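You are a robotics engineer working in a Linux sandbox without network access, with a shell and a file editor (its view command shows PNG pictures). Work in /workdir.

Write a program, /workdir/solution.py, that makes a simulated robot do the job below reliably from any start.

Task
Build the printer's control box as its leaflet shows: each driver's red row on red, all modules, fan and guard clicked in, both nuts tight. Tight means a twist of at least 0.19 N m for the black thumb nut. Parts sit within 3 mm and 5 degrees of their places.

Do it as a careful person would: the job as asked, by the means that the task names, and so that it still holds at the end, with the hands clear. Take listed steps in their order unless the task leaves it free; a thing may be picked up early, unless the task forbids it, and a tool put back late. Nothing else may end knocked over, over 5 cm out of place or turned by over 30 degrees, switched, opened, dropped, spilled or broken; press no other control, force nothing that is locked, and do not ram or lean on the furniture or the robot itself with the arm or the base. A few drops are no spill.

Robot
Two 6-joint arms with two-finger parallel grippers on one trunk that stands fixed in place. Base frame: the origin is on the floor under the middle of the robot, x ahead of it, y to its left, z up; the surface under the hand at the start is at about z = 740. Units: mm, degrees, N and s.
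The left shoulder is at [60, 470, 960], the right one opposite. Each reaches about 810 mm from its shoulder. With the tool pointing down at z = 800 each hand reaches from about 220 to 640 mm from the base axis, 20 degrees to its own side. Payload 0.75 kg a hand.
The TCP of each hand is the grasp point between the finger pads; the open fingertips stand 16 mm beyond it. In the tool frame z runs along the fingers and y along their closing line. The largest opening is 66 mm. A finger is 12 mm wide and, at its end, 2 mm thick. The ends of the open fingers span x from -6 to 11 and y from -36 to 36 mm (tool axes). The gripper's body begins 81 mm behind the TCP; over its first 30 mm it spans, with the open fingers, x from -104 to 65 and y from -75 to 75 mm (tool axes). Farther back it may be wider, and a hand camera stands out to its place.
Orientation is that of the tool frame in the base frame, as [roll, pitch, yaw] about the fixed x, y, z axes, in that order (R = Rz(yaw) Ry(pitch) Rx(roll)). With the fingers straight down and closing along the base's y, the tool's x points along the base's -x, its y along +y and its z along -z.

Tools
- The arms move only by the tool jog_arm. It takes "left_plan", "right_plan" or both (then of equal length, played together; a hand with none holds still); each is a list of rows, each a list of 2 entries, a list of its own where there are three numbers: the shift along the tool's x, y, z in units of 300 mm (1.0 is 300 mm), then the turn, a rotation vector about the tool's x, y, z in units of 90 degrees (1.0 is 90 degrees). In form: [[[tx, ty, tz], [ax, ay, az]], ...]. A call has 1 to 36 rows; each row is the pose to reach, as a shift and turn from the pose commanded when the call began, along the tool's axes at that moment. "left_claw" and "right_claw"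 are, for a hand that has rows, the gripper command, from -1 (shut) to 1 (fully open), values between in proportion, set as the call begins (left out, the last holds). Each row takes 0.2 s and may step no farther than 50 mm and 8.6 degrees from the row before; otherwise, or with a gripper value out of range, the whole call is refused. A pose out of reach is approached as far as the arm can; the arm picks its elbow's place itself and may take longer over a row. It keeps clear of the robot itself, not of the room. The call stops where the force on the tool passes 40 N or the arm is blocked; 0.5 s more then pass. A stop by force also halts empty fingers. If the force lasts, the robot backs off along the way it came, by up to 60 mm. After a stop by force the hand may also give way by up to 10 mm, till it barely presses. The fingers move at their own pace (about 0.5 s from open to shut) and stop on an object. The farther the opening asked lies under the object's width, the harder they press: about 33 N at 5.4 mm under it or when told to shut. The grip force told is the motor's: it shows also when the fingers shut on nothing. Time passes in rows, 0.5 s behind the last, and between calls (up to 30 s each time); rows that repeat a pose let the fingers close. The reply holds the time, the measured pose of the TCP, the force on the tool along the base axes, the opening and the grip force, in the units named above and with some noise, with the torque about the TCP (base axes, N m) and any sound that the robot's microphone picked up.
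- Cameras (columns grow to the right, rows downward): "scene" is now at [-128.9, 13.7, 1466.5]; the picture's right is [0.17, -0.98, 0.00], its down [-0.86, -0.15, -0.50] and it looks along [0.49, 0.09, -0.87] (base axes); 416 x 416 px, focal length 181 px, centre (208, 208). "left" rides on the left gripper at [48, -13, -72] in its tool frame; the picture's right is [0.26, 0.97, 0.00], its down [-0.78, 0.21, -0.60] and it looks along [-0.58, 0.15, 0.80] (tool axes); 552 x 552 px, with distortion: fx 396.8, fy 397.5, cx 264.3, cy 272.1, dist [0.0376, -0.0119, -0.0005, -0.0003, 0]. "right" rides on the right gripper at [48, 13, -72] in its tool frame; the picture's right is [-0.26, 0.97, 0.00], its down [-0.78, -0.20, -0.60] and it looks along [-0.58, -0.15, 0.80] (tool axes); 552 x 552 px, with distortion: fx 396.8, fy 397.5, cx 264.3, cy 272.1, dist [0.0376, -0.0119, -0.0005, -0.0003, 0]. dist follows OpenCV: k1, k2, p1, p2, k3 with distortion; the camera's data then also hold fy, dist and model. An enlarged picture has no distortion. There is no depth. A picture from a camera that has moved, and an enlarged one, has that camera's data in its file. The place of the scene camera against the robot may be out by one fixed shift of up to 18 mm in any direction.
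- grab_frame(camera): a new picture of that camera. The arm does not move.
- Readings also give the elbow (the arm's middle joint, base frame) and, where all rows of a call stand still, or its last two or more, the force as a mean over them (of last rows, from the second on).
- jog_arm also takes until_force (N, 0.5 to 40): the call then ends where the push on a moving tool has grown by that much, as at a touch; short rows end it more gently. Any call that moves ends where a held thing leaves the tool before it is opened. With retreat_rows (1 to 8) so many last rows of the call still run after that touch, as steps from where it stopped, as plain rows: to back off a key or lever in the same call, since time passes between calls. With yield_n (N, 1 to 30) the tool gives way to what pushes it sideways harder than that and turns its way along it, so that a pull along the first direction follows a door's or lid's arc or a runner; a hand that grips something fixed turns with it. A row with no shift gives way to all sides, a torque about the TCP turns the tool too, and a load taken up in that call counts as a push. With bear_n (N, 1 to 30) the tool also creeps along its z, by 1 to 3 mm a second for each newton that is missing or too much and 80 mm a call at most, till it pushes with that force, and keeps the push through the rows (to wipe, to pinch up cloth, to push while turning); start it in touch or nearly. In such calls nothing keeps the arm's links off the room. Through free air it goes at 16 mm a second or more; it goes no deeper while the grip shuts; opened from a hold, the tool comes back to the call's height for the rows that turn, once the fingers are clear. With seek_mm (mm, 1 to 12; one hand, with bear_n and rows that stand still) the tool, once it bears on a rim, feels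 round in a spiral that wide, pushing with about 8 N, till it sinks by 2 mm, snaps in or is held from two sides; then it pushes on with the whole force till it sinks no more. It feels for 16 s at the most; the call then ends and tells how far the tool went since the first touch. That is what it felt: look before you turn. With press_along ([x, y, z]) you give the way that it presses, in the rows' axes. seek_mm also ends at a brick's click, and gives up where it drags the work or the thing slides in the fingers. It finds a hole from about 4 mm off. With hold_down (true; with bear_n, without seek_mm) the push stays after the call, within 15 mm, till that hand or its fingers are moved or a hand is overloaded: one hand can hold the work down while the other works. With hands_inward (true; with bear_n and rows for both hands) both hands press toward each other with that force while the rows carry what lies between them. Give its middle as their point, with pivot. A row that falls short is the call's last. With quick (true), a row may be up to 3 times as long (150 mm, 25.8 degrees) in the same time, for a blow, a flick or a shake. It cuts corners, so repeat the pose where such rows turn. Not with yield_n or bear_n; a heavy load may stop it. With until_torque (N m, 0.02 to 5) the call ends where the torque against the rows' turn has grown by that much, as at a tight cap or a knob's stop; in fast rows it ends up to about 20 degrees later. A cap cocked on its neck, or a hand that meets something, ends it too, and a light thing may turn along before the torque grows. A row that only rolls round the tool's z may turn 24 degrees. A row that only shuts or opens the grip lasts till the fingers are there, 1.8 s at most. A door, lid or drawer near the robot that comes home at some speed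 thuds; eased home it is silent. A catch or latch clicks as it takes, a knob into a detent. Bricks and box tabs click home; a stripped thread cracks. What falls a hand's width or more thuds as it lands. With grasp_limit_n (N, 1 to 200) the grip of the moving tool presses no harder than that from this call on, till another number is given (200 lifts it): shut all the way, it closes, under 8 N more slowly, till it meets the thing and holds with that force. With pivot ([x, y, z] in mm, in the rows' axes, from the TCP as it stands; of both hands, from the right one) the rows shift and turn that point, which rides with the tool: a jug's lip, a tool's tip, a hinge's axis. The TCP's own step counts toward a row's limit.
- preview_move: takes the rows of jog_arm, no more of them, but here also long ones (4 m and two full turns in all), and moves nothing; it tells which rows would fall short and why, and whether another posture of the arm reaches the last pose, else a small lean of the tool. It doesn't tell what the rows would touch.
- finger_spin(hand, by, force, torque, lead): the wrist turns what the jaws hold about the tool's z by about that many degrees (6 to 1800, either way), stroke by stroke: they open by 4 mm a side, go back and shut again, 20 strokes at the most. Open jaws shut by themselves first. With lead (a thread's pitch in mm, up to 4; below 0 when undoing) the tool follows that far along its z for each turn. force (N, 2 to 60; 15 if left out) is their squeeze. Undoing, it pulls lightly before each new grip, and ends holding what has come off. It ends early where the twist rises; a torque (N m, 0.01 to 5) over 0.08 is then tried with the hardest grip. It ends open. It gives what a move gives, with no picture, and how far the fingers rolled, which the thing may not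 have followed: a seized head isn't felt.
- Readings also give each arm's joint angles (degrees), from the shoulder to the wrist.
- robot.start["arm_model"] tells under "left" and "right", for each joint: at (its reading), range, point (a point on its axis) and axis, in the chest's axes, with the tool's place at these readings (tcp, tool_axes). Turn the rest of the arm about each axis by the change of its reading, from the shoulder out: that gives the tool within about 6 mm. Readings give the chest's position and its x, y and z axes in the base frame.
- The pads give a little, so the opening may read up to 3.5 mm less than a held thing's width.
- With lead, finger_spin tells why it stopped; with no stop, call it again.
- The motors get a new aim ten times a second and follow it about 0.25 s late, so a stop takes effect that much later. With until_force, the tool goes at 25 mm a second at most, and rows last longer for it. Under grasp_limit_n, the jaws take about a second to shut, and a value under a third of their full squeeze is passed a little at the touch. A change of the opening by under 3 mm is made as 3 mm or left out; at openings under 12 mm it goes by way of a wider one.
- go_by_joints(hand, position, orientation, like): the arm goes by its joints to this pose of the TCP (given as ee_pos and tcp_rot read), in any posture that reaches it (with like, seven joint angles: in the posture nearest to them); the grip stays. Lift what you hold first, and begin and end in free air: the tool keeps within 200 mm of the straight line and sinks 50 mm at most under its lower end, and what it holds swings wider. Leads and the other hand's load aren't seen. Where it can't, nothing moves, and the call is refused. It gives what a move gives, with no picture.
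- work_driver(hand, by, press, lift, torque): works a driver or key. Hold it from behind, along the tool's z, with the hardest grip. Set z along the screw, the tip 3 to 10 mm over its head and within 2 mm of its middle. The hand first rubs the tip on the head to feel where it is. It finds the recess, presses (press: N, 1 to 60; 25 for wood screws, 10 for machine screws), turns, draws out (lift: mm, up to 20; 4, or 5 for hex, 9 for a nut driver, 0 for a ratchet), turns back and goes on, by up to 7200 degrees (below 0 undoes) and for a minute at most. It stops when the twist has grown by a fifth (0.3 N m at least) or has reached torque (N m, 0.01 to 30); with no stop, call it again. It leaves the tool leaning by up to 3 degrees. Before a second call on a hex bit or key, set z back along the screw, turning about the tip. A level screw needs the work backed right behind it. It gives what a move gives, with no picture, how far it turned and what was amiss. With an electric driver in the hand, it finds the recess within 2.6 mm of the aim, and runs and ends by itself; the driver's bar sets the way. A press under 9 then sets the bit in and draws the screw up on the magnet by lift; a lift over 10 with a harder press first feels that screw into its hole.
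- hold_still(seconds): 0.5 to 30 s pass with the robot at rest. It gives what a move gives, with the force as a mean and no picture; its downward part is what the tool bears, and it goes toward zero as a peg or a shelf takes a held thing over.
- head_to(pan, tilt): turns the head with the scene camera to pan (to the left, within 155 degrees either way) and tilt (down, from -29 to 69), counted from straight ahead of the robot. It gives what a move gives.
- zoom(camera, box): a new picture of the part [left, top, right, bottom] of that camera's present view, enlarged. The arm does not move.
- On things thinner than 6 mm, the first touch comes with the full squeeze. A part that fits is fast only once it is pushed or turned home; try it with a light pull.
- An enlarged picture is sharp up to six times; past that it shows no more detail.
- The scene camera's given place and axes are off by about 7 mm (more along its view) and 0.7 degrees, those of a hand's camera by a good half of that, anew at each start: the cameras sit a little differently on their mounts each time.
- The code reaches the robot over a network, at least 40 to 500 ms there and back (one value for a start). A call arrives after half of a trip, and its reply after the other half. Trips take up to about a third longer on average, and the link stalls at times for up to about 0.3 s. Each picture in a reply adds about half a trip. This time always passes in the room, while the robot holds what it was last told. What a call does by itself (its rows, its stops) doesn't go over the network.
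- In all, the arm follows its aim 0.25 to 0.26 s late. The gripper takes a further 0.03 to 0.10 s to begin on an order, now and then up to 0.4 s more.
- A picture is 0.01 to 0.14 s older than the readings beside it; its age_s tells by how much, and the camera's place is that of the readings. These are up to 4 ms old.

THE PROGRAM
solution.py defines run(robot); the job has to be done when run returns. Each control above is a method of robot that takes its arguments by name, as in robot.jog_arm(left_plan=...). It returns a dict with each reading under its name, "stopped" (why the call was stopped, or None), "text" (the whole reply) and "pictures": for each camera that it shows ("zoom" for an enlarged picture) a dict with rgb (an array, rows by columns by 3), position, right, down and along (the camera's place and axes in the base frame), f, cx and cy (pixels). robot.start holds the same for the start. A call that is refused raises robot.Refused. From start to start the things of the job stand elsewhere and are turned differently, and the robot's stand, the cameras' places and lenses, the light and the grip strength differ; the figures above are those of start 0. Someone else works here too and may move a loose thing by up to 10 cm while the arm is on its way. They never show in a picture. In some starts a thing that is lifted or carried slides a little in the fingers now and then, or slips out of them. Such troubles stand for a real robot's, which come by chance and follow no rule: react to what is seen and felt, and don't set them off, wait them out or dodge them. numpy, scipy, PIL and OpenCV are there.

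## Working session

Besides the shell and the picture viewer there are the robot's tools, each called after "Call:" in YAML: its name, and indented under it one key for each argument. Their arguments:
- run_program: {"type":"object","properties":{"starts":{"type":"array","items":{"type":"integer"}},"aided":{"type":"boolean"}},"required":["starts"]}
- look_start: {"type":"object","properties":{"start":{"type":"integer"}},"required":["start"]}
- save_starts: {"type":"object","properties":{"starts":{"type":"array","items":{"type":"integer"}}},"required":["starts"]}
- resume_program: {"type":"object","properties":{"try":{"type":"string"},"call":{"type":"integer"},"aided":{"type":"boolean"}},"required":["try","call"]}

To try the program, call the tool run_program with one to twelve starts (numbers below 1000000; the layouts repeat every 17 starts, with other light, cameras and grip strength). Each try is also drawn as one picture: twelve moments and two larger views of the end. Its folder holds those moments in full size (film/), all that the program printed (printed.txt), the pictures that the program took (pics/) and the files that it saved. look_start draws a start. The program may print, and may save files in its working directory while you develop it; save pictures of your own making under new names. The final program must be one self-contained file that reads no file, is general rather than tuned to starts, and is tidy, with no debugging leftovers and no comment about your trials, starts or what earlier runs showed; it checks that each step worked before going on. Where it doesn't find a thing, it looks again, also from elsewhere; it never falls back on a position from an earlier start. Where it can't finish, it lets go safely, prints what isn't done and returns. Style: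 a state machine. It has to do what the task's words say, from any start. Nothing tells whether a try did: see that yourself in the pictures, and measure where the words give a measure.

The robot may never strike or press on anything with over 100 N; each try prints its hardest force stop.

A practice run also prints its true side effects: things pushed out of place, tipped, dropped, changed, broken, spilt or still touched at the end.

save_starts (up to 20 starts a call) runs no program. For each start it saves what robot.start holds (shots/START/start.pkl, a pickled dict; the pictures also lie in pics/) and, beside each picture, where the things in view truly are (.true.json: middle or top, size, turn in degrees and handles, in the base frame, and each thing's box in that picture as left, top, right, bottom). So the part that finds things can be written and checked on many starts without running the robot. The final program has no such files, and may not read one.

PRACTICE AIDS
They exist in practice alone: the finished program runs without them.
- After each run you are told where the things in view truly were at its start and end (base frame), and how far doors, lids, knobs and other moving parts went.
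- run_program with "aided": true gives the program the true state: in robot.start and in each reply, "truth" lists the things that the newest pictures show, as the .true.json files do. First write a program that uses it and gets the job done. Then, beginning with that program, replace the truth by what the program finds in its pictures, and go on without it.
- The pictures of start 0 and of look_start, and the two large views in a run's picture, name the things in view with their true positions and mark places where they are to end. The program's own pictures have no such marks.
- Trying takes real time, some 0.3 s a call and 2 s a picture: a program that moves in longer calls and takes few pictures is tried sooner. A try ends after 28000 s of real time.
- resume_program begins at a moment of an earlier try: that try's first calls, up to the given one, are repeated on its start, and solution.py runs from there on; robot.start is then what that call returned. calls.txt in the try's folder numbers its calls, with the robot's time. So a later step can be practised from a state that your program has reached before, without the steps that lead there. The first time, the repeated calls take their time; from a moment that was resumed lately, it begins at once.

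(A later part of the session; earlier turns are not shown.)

View /workdir/pics/m.png

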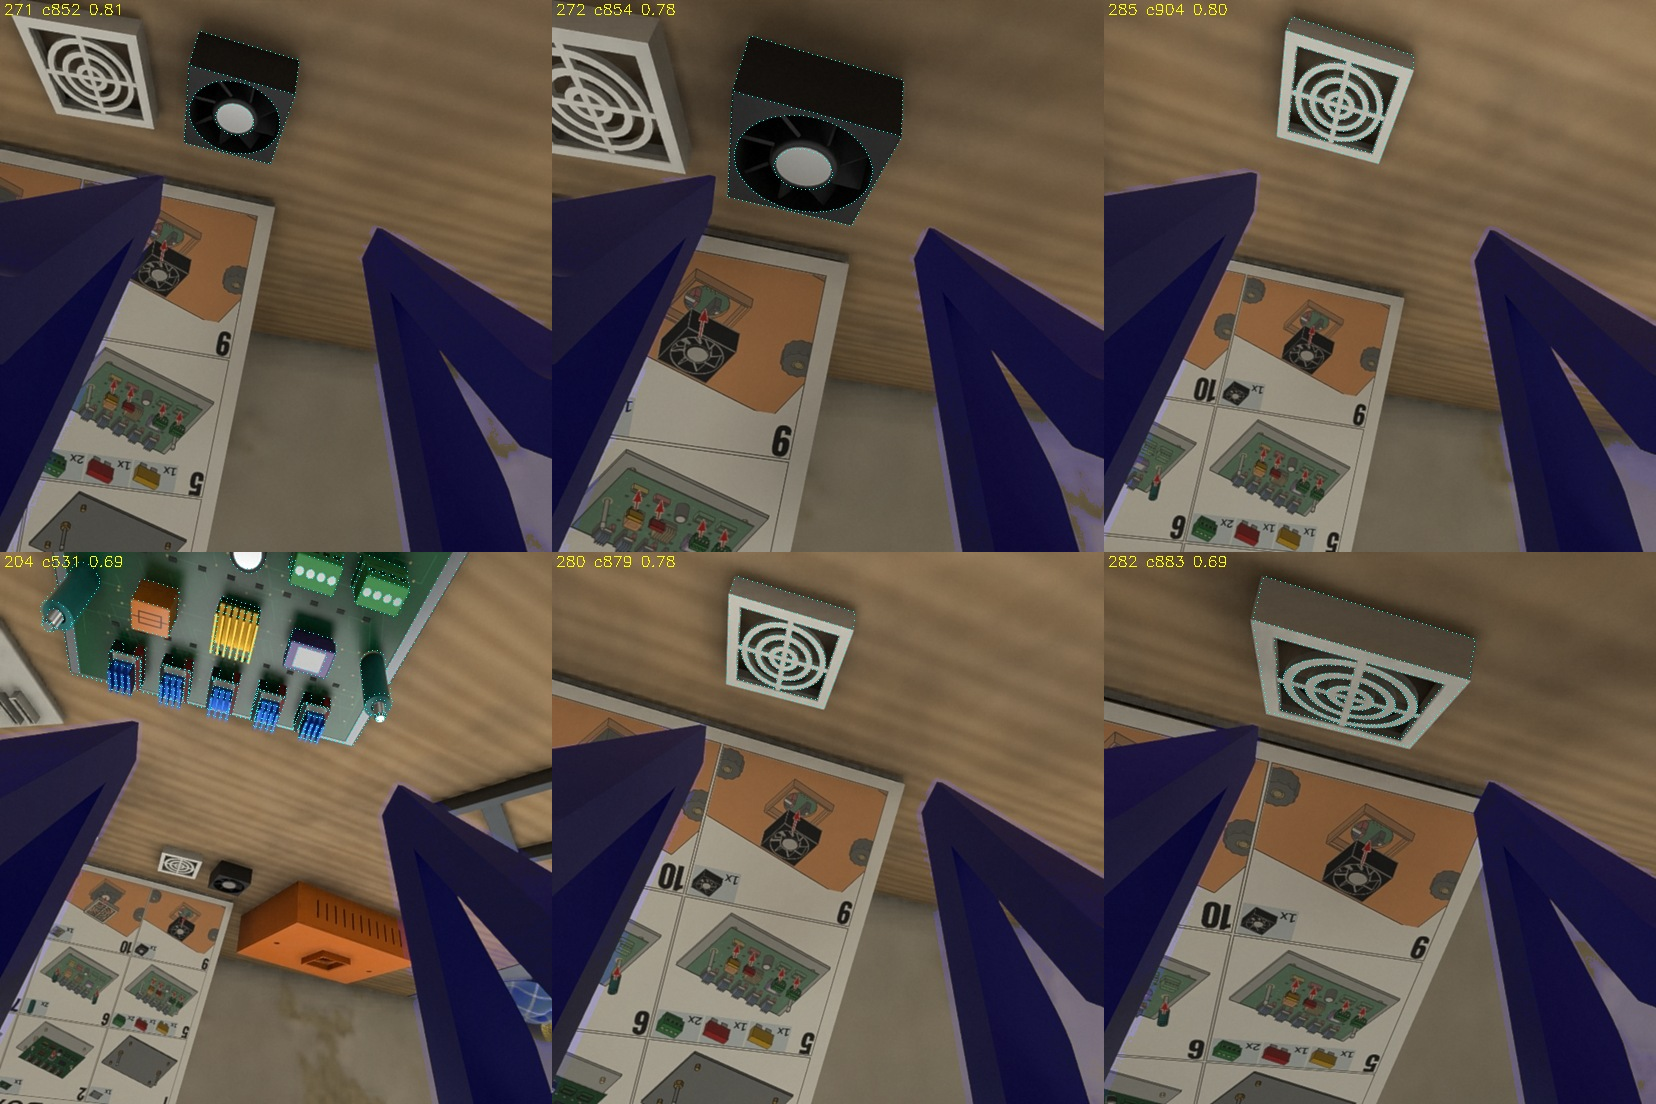

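```bash
cd /workdir; ./S 076_start135 | cut -c1-900; ./L 076_start136 | awk '/^-- grasp main board/{p=1} p{print; n++} n>26{exit}' | cut -c1-170
```

```text
main board l tilt 0  | c89 m[-0.8 -0.8 -0.9] w[-0.5 -0.5 47.5] w[-0.5 -0.2 43.1]
driver 1 r tilt 21  | c122 m[-0.8 -0.7 0.0] BACK c130 m[-0 -0.1 -0.1] w[0.1 -0.9 1.5] w[0.3 -0.5 0.3] w[0.3 -0.4 0.3] w[0.4 -0.3 0.3] w[0.5 -0.4 0.3] w[0.7 -0.4 0.1] RETRY BACK c145 m[-0.0 -0.0 0.0] w[0.3 -0.6 1.4] w[0.2 -0.7 1.0] w[0.1 -1.0 0.2] w[0.2 -0.9 0.0] w[0.1 -0.9 -0.0] w[0.0 -0.8 -0.2] RETRY BACK c160 m[0.4 0.2 0.1] w[0.5 -3.2 0.8] w[0.4 -3.1 0.5] w[0.3 -3.0 0.4] w[0.4 -2.9 0.4] w[0.6 -2.9 0.4] w[0.5 -2.9 0.2] RETRY BACK c175 m[0.0 -0.3 -1.1] w[0.0 -2.7 0.1] RETRY BACK c185 m[0.0 0.9 -0.7] w[0 -2.9 0.5] RETRY BACK c195 m[-0.9 -0.7 -1.0] BACK c203 m[-0.5 -0.0 -2.3] w[3.1 -0.8 1.1] w[3 -0.0 0.9] <heard: snap> w[3.0 -0.1 0.2]
driver 2 r tilt 12  | c229 m[-0.6 0.4 -1.0] w[0.3 -0.4 2.0] w[-0.0 -0.2 1.9] <heard: snap> w[0.4 -0.0 1.1]
driver 3 r tilt 6  | c255 m[0.2 0.6 0.2] w[0.6 -0.8 1.6] w[0.5 -0.7 1.6] <heard: snap> w[0.5 -0.4 0.6]
driver 4 r tilt 0  | c281 m[-0.1 -0.3 -1.2] w[0.0 -0.5 1.3] <heard: snap> w[0.1 0.4 0.2]
driver 5 r tilt 0  | c306 m[-0.0 0.4 -0.0] w[0.4 -0.6 1.2] w[0.2 -0.1 1.0] w[0.0 0.3 0.9] <heard: snap> w[0.1 0.1 -0.1]
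heater relay r tilt 0  | c333 m[-0.2 0.1 -1.5] w[-0.2 0.2 5.8] w[0.2 -0.3 4.2] <heard: snap> w[0.5 -0.9 1.1]
heat sink r tilt 0  | c359 m[-0.4 -0.2 0.4] w[-0.4 0.0 0.2] w[-0.4 -0.0 0.3] <heard: snap> w[-0.3 0.1 -0.3]
radio module r tilt 9  | c385 m[-0.4 -0.4 -1.6] w[0.4 -0.3 2.8] <heard: snap> w[1.1 -0.3 -0.1]
yellow fuse r tilt 0  | c410 m[-0.3 0.3 -0.6] w[0.1 0.1 4.8] w[0.5 0.3 3.4] w[0.5 0.1 2.4] <heard: snap> w[0.7 0.2 -0.7]
red fuse r tilt 0  | c437 m[-0.2 0.2 -1.2] w[-0.5 -0.0 5.1] w[-0.5 0.0 3.3] <heard: snap> w[-0.0 -0.1 -0.3]
left terminal block r tilt 9  | c463 m[0.0 0.8 -0.2] w[0.8 -1.2 1] <heard: snap> w[0.7 -0.7 -0.1]
right terminal block r tilt 0  | c488 m[-0.4 -0.9 -0.6] BACK c496 m[0.3 1.5 -0.1] w[1.8 -1.0 2.3] <heard: snap> w[1.5 -0.8 1.4]
left sleeve r tilt 30  |
left sleeve r tilt 42 stage  | c522 m[-0.7 0.0 -0.7]
left sleeve l tilt 15  | c545 m[-0.4 0.0 -0.4] w[-1.7 0.5 47.0] w[-1.0 0.9 44.8]
right sleeve r tilt 30  | c578 m[0.2 -0.3 0.0] w[0.3 -1.4 46.1] RETRY BACK e[-1.7 -0.3 -0.0] c593 m[-0.6 0.0 0.3] w[-1.1 0.1 49.2] w[-1.9 0.4 49.1] RETRY BACK c603 m[-0.6 -0.5 -0.1] w[-0.3 -1.4 49.1] w[-0.6 -2.3 49.0] RETRY BACK c613 m[-0.9 -0.1 0.1] w[0.9 0.8 49.2] w[0.6 0.5 49.2] RETRY BACK c623 m[-0.1 -0.2 0.2] w[-2.6 -1.1 46.7] w[-1.9 -0.8 44.0]
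hood l tilt 12  | c657 m[-0.3 -0.9 1.1] w[-1.3 -0.1 6.5]
left nut r tilt 18 stage  | c684 m[-0.2 0.4 -0.1]
left nut l tilt 0  | c707 m[-0.2 -0.2 -0.3] w[-0.4 0.2 6.3] c720 m[-0.4 -0.2 0.1] c731 m[0.1 0.5 -0.7] c742 m[-0.5 -0.3 -0.4] c753 m[0.4 0.0 -0.1] c764 m[0.2 -0.1 0.2] c775 m[0.0 -0.3 0.3] c786 m[-0.5 -0.2 -0.2] <stopped in row 24 (left hand): the torque grew by the amount>
right nut r tilt 0  |
right nut r tilt 12 stage  | c815 m[-0.0 0.5 -0.1]
right nut r tilt 0  | c837 m[0.1 0.4 -0.2] w[0.4 0.4 6.3] c850 m[-0.5 0.3 -0.3] c861 m[0.1 0.4 0.3] c872 m[-0.1 0.7 -0.0] c883 m[-0.0 0.2 0.3] c894 m[-0.1 0.5 0.3] c905 m[-0.4 0.1 0.2] c916 m[0.4 0.4 0.1] <stopped in row 25 (right hand): the torque grew by the amoun> <stopped in row 3 (right hand): the torque grew by the amount>
fan l tilt 24  | c951 m[0.2 -0.8 -0.2] w[-0.0 -0.5 3.4] w[0.3 -0.3 0.7] w[0.6 0.1 0.3] <heard: snap> w[0.1 0.5 -0.6]
fan guard l tilt 30  |
fan guard l tilt 30  | c980 m[-0.3 -0.6 -0.7] w[-0.1 0.3 5.7] w[-0.5 0.0 5.3] w[-0.2 -0.7 3.3] w[-0.0 -0.6 1.6] w[-0.0 -0.6 1.3] w[-0.1 -0.6 0.7] RETRY BACK c995 m[0.3 -0.7 1.6] w[0.1 -0.9 2.5] w[0.0 -1.0 2.0] w[0.1 -1.0 2.0] w[0.1 -1.3 1.9] w[0.0 -1.5 1.8] w[0.1 -1.8 1.5] RETRY BACK c1010 m[-0.7 -0.4 -0.4] w[0.2 -1.2 4.8] w[0.0 -1.2 3.9] w[-0.0 -1.6 1.5] w[0.0 -1.7 1.3] w[0.0 -1.9 1.2] w[-0.0 -2.0 1.1] RETRY BACK c1025 m[-0.0 -0.8 -1.1] w[-0.7 -0.7 1.9] RETRY BACK c1039 m[-0.7 0.0 -0.6] w[-0.3 -0.3 1.4] w[0.3 0.3 0.9] w[0.1 0.1 0.9] <heard: snap> w[0.3 -0.0 -0.0] {TROUBLE The control box is built.}
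-- grasp main board 
 c77 l slide [1.55 -5.12 -11.19] F[-8 4 4] gap 30.1/0
 c78 l slide [1.47 -2.36 -12.45] F[-8 4 4] gap 30.1/0
 c79 l slide [1.76 -1.62 -9.99] F[-9 4 5] gap 30.1/0
 c80 l rest F[-2 0 -3] gap 15.0/33
-- lift main board 
 c81 l move err [-0.95 0.67 0.22 0.05 0.32 0.12] F[-1 1 -9] gap 14.7/32
 v25 c82 look_in_hand doubt 2 share 0.15 moved [0.24 -0.8 0.84 -0.11 -0.35 0.55] 0.4s
 v26 c82 look_in_hand doubt 3 share 0.21 moved [-0.03 -0.15 7.57 -2.21 -0.41 0.58] 0.5s
 v27 c82 look_in_hand doubt 3 share 0.25 moved [1.26 -0.59 6.35 -1.95 3.68 -0.41] 0.3s
 v28 c82 look_in_hand doubt 8 share 0.66 moved [-0.05 0.2 17.86 0.04 0.05 0.27] 0.5s
TROUBLE main board: it is not seen in the fingers
== state recover at call 82
-- recover main board 
 c83 l rest F[7 -2 -2] gap 14.7/33
 c84 l rest F[3 -1 -2] gap 14.7/33
 c85 l move err [0.47 0.34 -0.5 -0.17 -0.28 -0.06] F[2 0 -8] gap 14.7/33
 v29 c86 look_in_hand doubt 2 share 0.15 moved [0.33 -0.93 0.81 0.05 -0.24 0.45] 0.4s
 v30 c86 look_in_hand doubt 3 share 0.26 moved [0.13 -0.33 7.79 -2.04 -7.51 0.87] 0.3s
 v31 c86 look_in_hand doubt 3 share 0.31 moved [0.5 0.08 7.74 -2.57 2.89 0.26] 0.3s
 v32 c86 look_in_hand doubt 8 share 0.67 moved [-0.1 0.1 17.97 0.16 -0.03 0.28] 0.4s
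-- set_down main board 
-- carry main board 
 c87 l move err [-0.44 1.55 -0.76 0.31 0.16 0.03] proud [-15.98 -10.1 58.87] F[1 -1 4] gap 14.7/33
== state offer at call 87
-- offer main board 
 c88 l move err [0.28 -0.81 0.78 0.09 0.17 -0.15] proud [-7.92 -5.54 22.38] F[-8 4 3] gap 14.7/34
```

```bash
cd /workdir; ./L 076_start135 | awk '/^-- grasp driver 1/{p=1} /^-- approach driver 2/{exit} p{print}' | grep -v "slide\|== state\| look doubt\|move err" | cut -c1-150
```

```text
-- grasp driver 1 
 c112 r rest F[-0 -0 -1] gap 13.8/32
-- lift driver 1 
 v34 c114 look_in_hand doubt 2 share 0.53 moved [1.36 0.05 -1.63 -0.03 0.04 -0.07] 0.2s
-- carry driver 1 
 v36 c116 look_in_hand doubt 2 share 0.46 moved [0.06 0.01 -0.16 -0.05 -0.03 0.11] 0.2s
-- offer driver 1 
 v38 c118 look_in_hand doubt 2 share 0.53 moved [0.18 -0.03 -0.35 0.09 0.08 -0.1] 0.2s
 c122 r close_in miss [-0.84 -0.77 0.06] askew [0.17 -0.38 -0.03] proud [-0.72 0.82 6.44] F[-12 -21 3] gap 13.8/33
-- back_off driver 1 
 c123 r rest proud [-1.6 1.53 8.04] F[6 10 -0] gap 13.8/33
-- offer driver 1 
 v40 c126 look_in_hand doubt 2 share 0.47 moved [0.11 -0.02 -0.26 0.12 -0.18 -0.15] 0.2s
 c130 r close_in miss [-0 -0.12 -0.1] askew [0.6 -0.03 -0.09] proud [-0.05 0 6.6] F[-11 -19 2] gap 13.8/33
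-- press driver 1 
 c132 r wiggle 8 proud [0.17 -0.92 1.51] F[-3 -4 6] gap 13.8/33
 c133 r wiggle 12 proud [0.39 -0.58 0.32] F[-3 -2 12] gap 13.8/33
 c134 r wiggle 16 proud [0.38 -0.46 0.32] F[8 15 16] gap 13.8/33
 c135 r wiggle 20 proud [0.4 -0.34 0.34] F[2 4 21] gap 13.8/34
 c136 r wiggle 24 proud [0.52 -0.47 0.34] F[-6 -9 18] gap 13.8/32
 c137 r wiggle 28 proud [0.79 -0.47 0.14] F[-3 -3 20] gap 13.8/33
-- retry driver 1 
-- back_off driver 1 
 c138 r rest proud [0.52 -0.87 0.75] F[1 0 -1] gap 13.8/33
-- offer driver 1 
 v42 c141 look_in_hand doubt 2 share 0.48 moved [-0.44 -0.09 0.1 0.06 -1.01 -0.68] 0.2s
 c145 r close_in miss [-0.02 -0.06 0.08] askew [0.87 -0.12 0.85] proud [0.04 0.01 6.42] F[-11 -20 5] gap 13.8/33
-- press driver 1 
 c147 r wiggle 8 proud [0.31 -0.6 1.4] F[1 3 6] gap 13.8/33
 c148 r wiggle 12 proud [0.27 -0.76 1.09] F[-2 -2 12] gap 13.8/33
 c149 r wiggle 16 proud [0.16 -1.07 0.28] F[-0 1 13] gap 13.8/33
 c150 r wiggle 20 proud [0.22 -0.96 0.06] F[2 5 17] gap 13.8/33
 c151 r wiggle 24 proud [0.14 -0.9 -0.07] F[-6 -9 16] gap 13.8/33
 c152 r wiggle 28 proud [0.06 -0.83 -0.29] F[-5 -6 19] gap 13.8/33
-- retry driver 1 
-- back_off driver 1 
 c153 r rest proud [-0.63 -0.9 -0.48] F[12 19 1] gap 13.8/33
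-- offer driver 1 
 v44 c156 look_in_hand doubt 2 share 0.53 moved [-0.17 0.1 -0.89 -0.04 -0.55 -0.02] 0.2s
 c160 r close_in miss [0.42 0.27 0.11] askew [-0.34 0.41 -0.36] proud [0.31 -1.47 6.39] F[-10 -18 4] gap 13.8/33
-- press driver 1 
 c162 r wiggle 8 proud [0.51 -3.28 0.89] F[-10 -14 5] gap 13.8/33
 c163 r wiggle 12 proud [0.4 -3.17 0.58] F[-3 -5 10] gap 13.8/33
 c164 r wiggle 16 proud [0.31 -3.04 0.47] F[9 14 18] gap 13.8/33
 c165 r wiggle 20 proud [0.41 -2.98 0.46] F[6 10 19] gap 13.8/33
 c166 r wiggle 24 proud [0.6 -2.98 0.45] F[-6 -9 18] gap 13.8/34
 c167 r wiggle 28 proud [0.58 -2.95 0.25] F[5 9 24] gap 13.8/33
-- retry driver 1 
-- back_off driver 1 
 c168 r rest proud [0.29 -3.39 0.24] F[6 12 -2] gap 13.8/33
-- offer driver 1 
 v46 c171 look_in_hand doubt 2 share 0.46 moved [-0.67 -0.03 -0.45 0.07 -0.92 -0.32] 0.2s
 c175 r close_in miss [0.05 -0.32 -1.12] askew [0.86 -0.05 0.44] proud [0.73 1.18 7.62] F[-6 -10 4] gap 13.8/33
-- press driver 1 
 c177 r wiggle 8 proud [0.02 -2.76 0.15] F[5 8 9] gap 13.8/33
-- retry driver 1 
-- back_off driver 1 
 c178 r rest proud [-0.33 -2.68 0.16] F[2 3 -3] gap 13.8/33
-- offer driver 1 
 v48 c181 look_in_hand doubt 2 share 0.47 moved [-0.69 0 -0.4 0.09 -0.96 -0.38] 0.2s
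 c185 r close_in miss [0.03 0.93 -0.78] askew [-0.25 0.15 0.25] proud [-0.98 -0.37 7.28] F[-9 -16 3] gap 13.8/34
-- press driver 1 
 c187 r wiggle 8 proud [0 -2.95 0.5] F[-6 -7 3] gap 13.8/33
-- retry driver 1 
-- back_off driver 1 
 c188 r rest proud [-0.2 -3.04 0.4] F[2 6 -3] gap 13.8/33
-- offer driver 1 
 v50 c191 look_in_hand doubt 2 share 0.52 moved [-0.7 -0.02 -0.44 0.14 -1.24 -0.44] 0.2s
 c195 r close_in miss [-0.96 -0.76 -1.07] askew [0.91 -0.3 -0.29] proud [1.24 -0.24 7.57] F[4 5 3] gap 13.8/33
-- back_off driver 1 
 c196 r rest proud [0.78 -0.41 6.57] F[6 10 -2] gap 13.8/33
-- offer driver 1 
 v52 c199 look_in_hand doubt 2 share 0.48 moved [-0.69 -0.04 -0.35 0.08 -0.84 -0.47] 0.2s
 c203 r close_in miss [-0.58 -0.09 -2.34] askew [-0.15 -0.51 0.08] proud [1.77 -0.66 8.84] F[-5 -9 3] gap 13.8/33
-- press driver 1 
 c205 r wiggle 8 proud [3.15 -0.81 1.15] F[-4 -3 5] gap 13.8/33
 c206 r wiggle 12 proud [3 -0.02 0.97] F[0 2 12] gap 13.8/33
 <207 jog_arm> heard: snap
 c207 r wiggle 16 proud [3.01 -0.18 0.29] F[0 3 14] gap 13.8/33
-- release driver 1 
 c208 r rest proud [2.93 -0.36 0.4] F[-12 -19 3] gap 13.8/33
 c209 r claw 28.8 proud [3.46 0.44 -2.11] F[2 4 3] gap 28.8/0
 v55 c211 seated doubt 2 share 0.85 moved [-0.02 -0.11 0.49 0.19 0.01 0.61] 0.2s
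-- choose driver 1 @611s
```

```bash
cd /workdir; ./L 076_start135 | awk '/^-- grasp fan guard/{p=1} p{print}' | grep -v "slide\|== state\| look doubt\|move err\|^--" | cut -c1-150; ./L 076_start135 | awk '/^-- grasp right sleeve/{p=1} /^-- preview/{if(p)exit} p{print}' | grep -v "== state\| look doubt\|move err" | cut -c1-150 | head -32
```

```text
 c970 l rest F[15 -14 -3] gap 44.3/33
 v294 c972 look_in_hand doubt 2 share 0.74 moved [-0.85 0.2 -0.57 -0.18 0.15 -0.35] 0.3s
 v295 c974 look_in_hand doubt 2 share 0.81 moved [-0.67 0.2 -0.6 -0.14 0.26 -0.26] 0.3s
 v297 c976 look_in_hand doubt 2 share 0.81 moved [-0.63 0.19 -0.67 -0.17 0.3 -0.3] 0.3s
 c980 l close_in miss [-0.31 -0.6 -0.73] askew [-0.15 0.68 0.35] proud [-0.59 0.34 7.43] F[-3 12 3] gap 44.3/33
 c982 l wiggle 8 proud [-0.17 0.35 5.74] F[-1 6 9] gap 44.3/33
 c983 l wiggle 12 proud [-0.5 0.04 5.33] F[-2 10 10] gap 44.3/33
 c984 l wiggle 16 proud [-0.24 -0.75 3.3] F[-1 7 12] gap 44.3/33
 c985 l wiggle 20 proud [-0.08 -0.65 1.67] F[-0 6 15] gap 44.3/33
 c986 l wiggle 24 proud [-0.07 -0.68 1.33] F[2 -1 18] gap 44.3/33
 c987 l wiggle 28 proud [-0.1 -0.65 0.77] F[4 0 21] gap 44.3/33
 c988 l rest proud [0.05 -0.53 1.48] F[-3 8 -0] gap 44.3/32
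 v299 c991 look_in_hand doubt 2 share 0.74 moved [-2.19 0.08 -1.63 -0.18 -10.67 -0.26] 0.3s
 c995 l close_in miss [0.37 -0.72 1.62] askew [0.67 -11.19 -0.24] proud [-0.75 -0.33 5.08] F[-4 14 3] gap 44.3/33
 c997 l wiggle 8 proud [0.12 -0.97 2.53] F[-2 2 9] gap 44.3/34
 c998 l wiggle 12 proud [0.08 -1.09 2.07] F[-0 5 11] gap 44.3/32
 c999 l wiggle 16 proud [0.15 -1.09 2.03] F[-1 2 15] gap 44.3/33
 c1000 l wiggle 20 proud [0.14 -1.32 1.98] F[-2 8 17] gap 44.3/33
 c1001 l wiggle 24 proud [0.08 -1.58 1.8] F[-2 11 18] gap 44.3/33
 c1002 l wiggle 28 proud [0.13 -1.81 1.51] F[1 3 24] gap 44.3/33
 c1003 l rest proud [0.03 -1.8 1.61] F[-3 5 -2] gap 44.3/33
 v301 c1006 look_in_hand doubt 2 share 0.79 moved [-0.74 0.08 -0.02 -0.13 -2.34 0.16] 0.4s
 c1010 l close_in miss [-0.77 -0.46 -0.46] askew [0.5 -2.38 -0.35] proud [-0.32 -0.3 7.16] F[-5 13 3] gap 44.3/33
 c1012 l wiggle 8 proud [0.25 -1.2 4.84] F[-3 8 8] gap 44.3/33
 c1013 l wiggle 12 proud [0.01 -1.21 3.93] F[-2 4 12] gap 44.3/33
 c1014 l wiggle 16 proud [-0.07 -1.61 1.5] F[-4 9 10] gap 44.3/34
 c1015 l wiggle 20 proud [0.09 -1.72 1.36] F[-0 -1 19] gap 44.3/33
 c1016 l wiggle 24 proud [0.05 -1.95 1.22] F[-2 4 20] gap 44.3/33
 c1017 l wiggle 28 proud [-0.02 -2.07 1.18] F[-3 9 21] gap 44.3/33
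 c1018 l rest proud [-0.03 -2.09 1.28] F[-3 4 -4] gap 44.3/33
 v303 c1021 look_in_hand doubt 2 share 0.73 moved [-1.12 -0.07 -0.99 0.09 -8.91 -0.12] 0.4s
 c1025 l close_in miss [-0.09 -0.83 -1.16] askew [0.67 -9.06 0.29] proud [0.13 1.36 7.87] F[-6 16 4] gap 44.3/33
 c1027 l wiggle 8 proud [-0.73 -0.76 1.94] F[-2 4 3] gap 44.3/33
 c1028 l rest proud [-0.69 -0.31 2.06] F[5 -12 0] gap 44.3/33
 v305 c1031 look_in_hand doubt 2 share 0.75 moved [-0.19 0.02 0.18 0.14 -0.63 0.08] 0.5s
 v307 c1033 look_in_hand doubt 2 share 0.75 moved [-0.24 0.02 0.23 0.1 -0.67 0.04] 0.4s
 v309 c1035 look_in_hand doubt 2 share 0.74 moved [-0.2 0.02 0.18 0.15 -0.63 0.08] 0.5s
 c1039 l close_in miss [-0.72 0.05 -0.67] askew [-0.12 -0.77 0.6] proud [-1.79 0.38 7.38] F[-7 15 4] gap 44.3/33
 c1041 l wiggle 8 proud [-0.3 -0.3 1.47] F[-1 2 4] gap 44.3/33
 c1042 l wiggle 12 proud [0.38 0.37 0.97] F[2 -3 13] gap 44.3/33
 c1043 l wiggle 16 proud [0.13 0.13 0.96] F[-1 2 15] gap 44.3/33
 <1044 jog_arm> heard: snap
 c1044 l wiggle 20 proud [0.31 -0.01 -0.05] F[-3 8 14] gap 44.3/32
 c1045 l rest proud [0.31 -0.01 -0.05] F[-4 8 5] gap 44.3/33
 c1046 l claw 59 proud [0.28 -0.1 -0.55] F[-1 5 3] gap 59.4/0
 v312 c1048 seated doubt 2 share 0.75 moved [-0.08 0 0.03 0.01 0.31 -0.01] 0.3s
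 c1050 r rest F[7 -1 7] gap 39.4/0
 c1051 r claw 59 F[6 -3 7] gap 59.4/0
TROUBLE The control box is built.
-- grasp right sleeve 
 c565 r slide [2.17 7.23 -12.15] F[-20 -15 3] gap 27.8/0
 c566 r slide [-0.52 1.54 -13.34] F[-7 -6 5] gap 27.8/0
 c567 r slide [0.96 0.58 -11.85] F[-19 -14 3] gap 27.8/0
 c568 r rest F[-2 -2 -2] gap 11.8/33
-- lift right sleeve 
 v198 c570 look_in_hand doubt 2 share 0.92 moved [-0.74 -0.19 2.04 0.25 -0.25 -0.29] 0.1s
-- carry right sleeve 
 v199 c572 look_in_hand doubt 2 share 0.70 moved [0.14 0.48 0.06 -0.46 0.07 0.54] 0.1s
 v200 c572 look_in_hand doubt 3 share 0.70 moved [0.14 0.5 0.06 -0.37 0.08 0.83] 0.1s
 v201 c572 look_in_hand doubt 3 share 0.25 moved [-2.03 -0.57 4.77 -0.27 2.55 0.68] 0.1s
 v202 c572 look_in_hand doubt 8 share 0.70 moved [0.15 0.5 0.05 -0.37 0.07 0.83] 0.2s
-- offer right sleeve 
 v204 c574 look_in_hand doubt 2 share 0.76 moved [0.19 0.51 0.01 -0.5 0.08 0.58] 0.1s
 c575 r slide [-5.17 -0.65 -13.07] proud [-1.52 5.17 60.81] F[3 2 5] gap 11.8/33
 c576 r slide [-2.18 -1.43 -5.75] proud [0.36 3.38 55] F[3 1 5] gap 11.8/33
 c577 r slide [-2.04 0.35 -3.12] proud [-0.36 1.21 52.51] F[3 2 6] gap 11.8/33
 c578 r slide [-0.7 -0.36 -2.42] proud [-0.35 -0.19 50.01] F[3 1 5] gap 11.8/33
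 c578 r close_in miss [0.21 -0.34 0.09] askew [0.33 -0.65 0.37] proud [-0.35 -0.19 50.01] F[3 1 5] gap 11.8/33
-- enter right sleeve 
 c579 r wiggle 3.5 proud [0.35 -1.4 46.1] F[1 0 4] gap 11.8/33
 v205 c580 look_in_hand doubt 2 share 0.73 moved [-0.31 -0.15 0.57 0.04 -0.08 -0.04] 0.1s
-- lower right sleeve 
 c581 r slide [-0 -0 -14] proud [-1.52 0.05 34.64] F[2 2 4] gap 11.8/33
 c582 r slide [-0 -0 -14] proud [-1.29 0.14 20.2] F[2 1 5] gap 11.8/33
 c583 r slide [-0 -0 -14] proud [-1.11 -0.21 5.55] F[2 -1 4] gap 11.8/33
 c584 r slide [-0 -0 -5.05] proud [-1.72 -0.39 -0.05] F[2 -1 5] gap 11.8/33
 v206 c585 look_in_hand doubt 2 share 0.40 moved [-0.22 0.42 0.24 -0.48 -0.43 0.55] 0.1s
 v207 c585 look_in_hand doubt 3 share 0.60 moved [-2.43 -0.26 2.29 -0.04 -1.71 0.09] 0.1s
 v208 c585 look_in_hand doubt 3 share 0.29 moved [-1.94 -0.33 2.75 -0.21 1.05 0.48] 0.1s
 v209 c585 look_in_hand doubt 8 share 0.31 moved [-4.07 -0.29 -1.1 0.51 -1.54 -1.1] 0.2s
-- retry right sleeve 
```

```bash
cd /workdir && wc -l src/*.py && diff -r src src_076 && echo same
```

```text
   89 src/a_geom.py
  118 src/b_shape.py
  148 src/c_models.py
  268 src/d_vision.py
   75 src/e_fingers.py
  311 src/f_arm.py
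   65 src/g_survey.py
   88 src/h_things.py
  322 src/i_bench.py
  453 src/j_job.py
 1937 total
same
```

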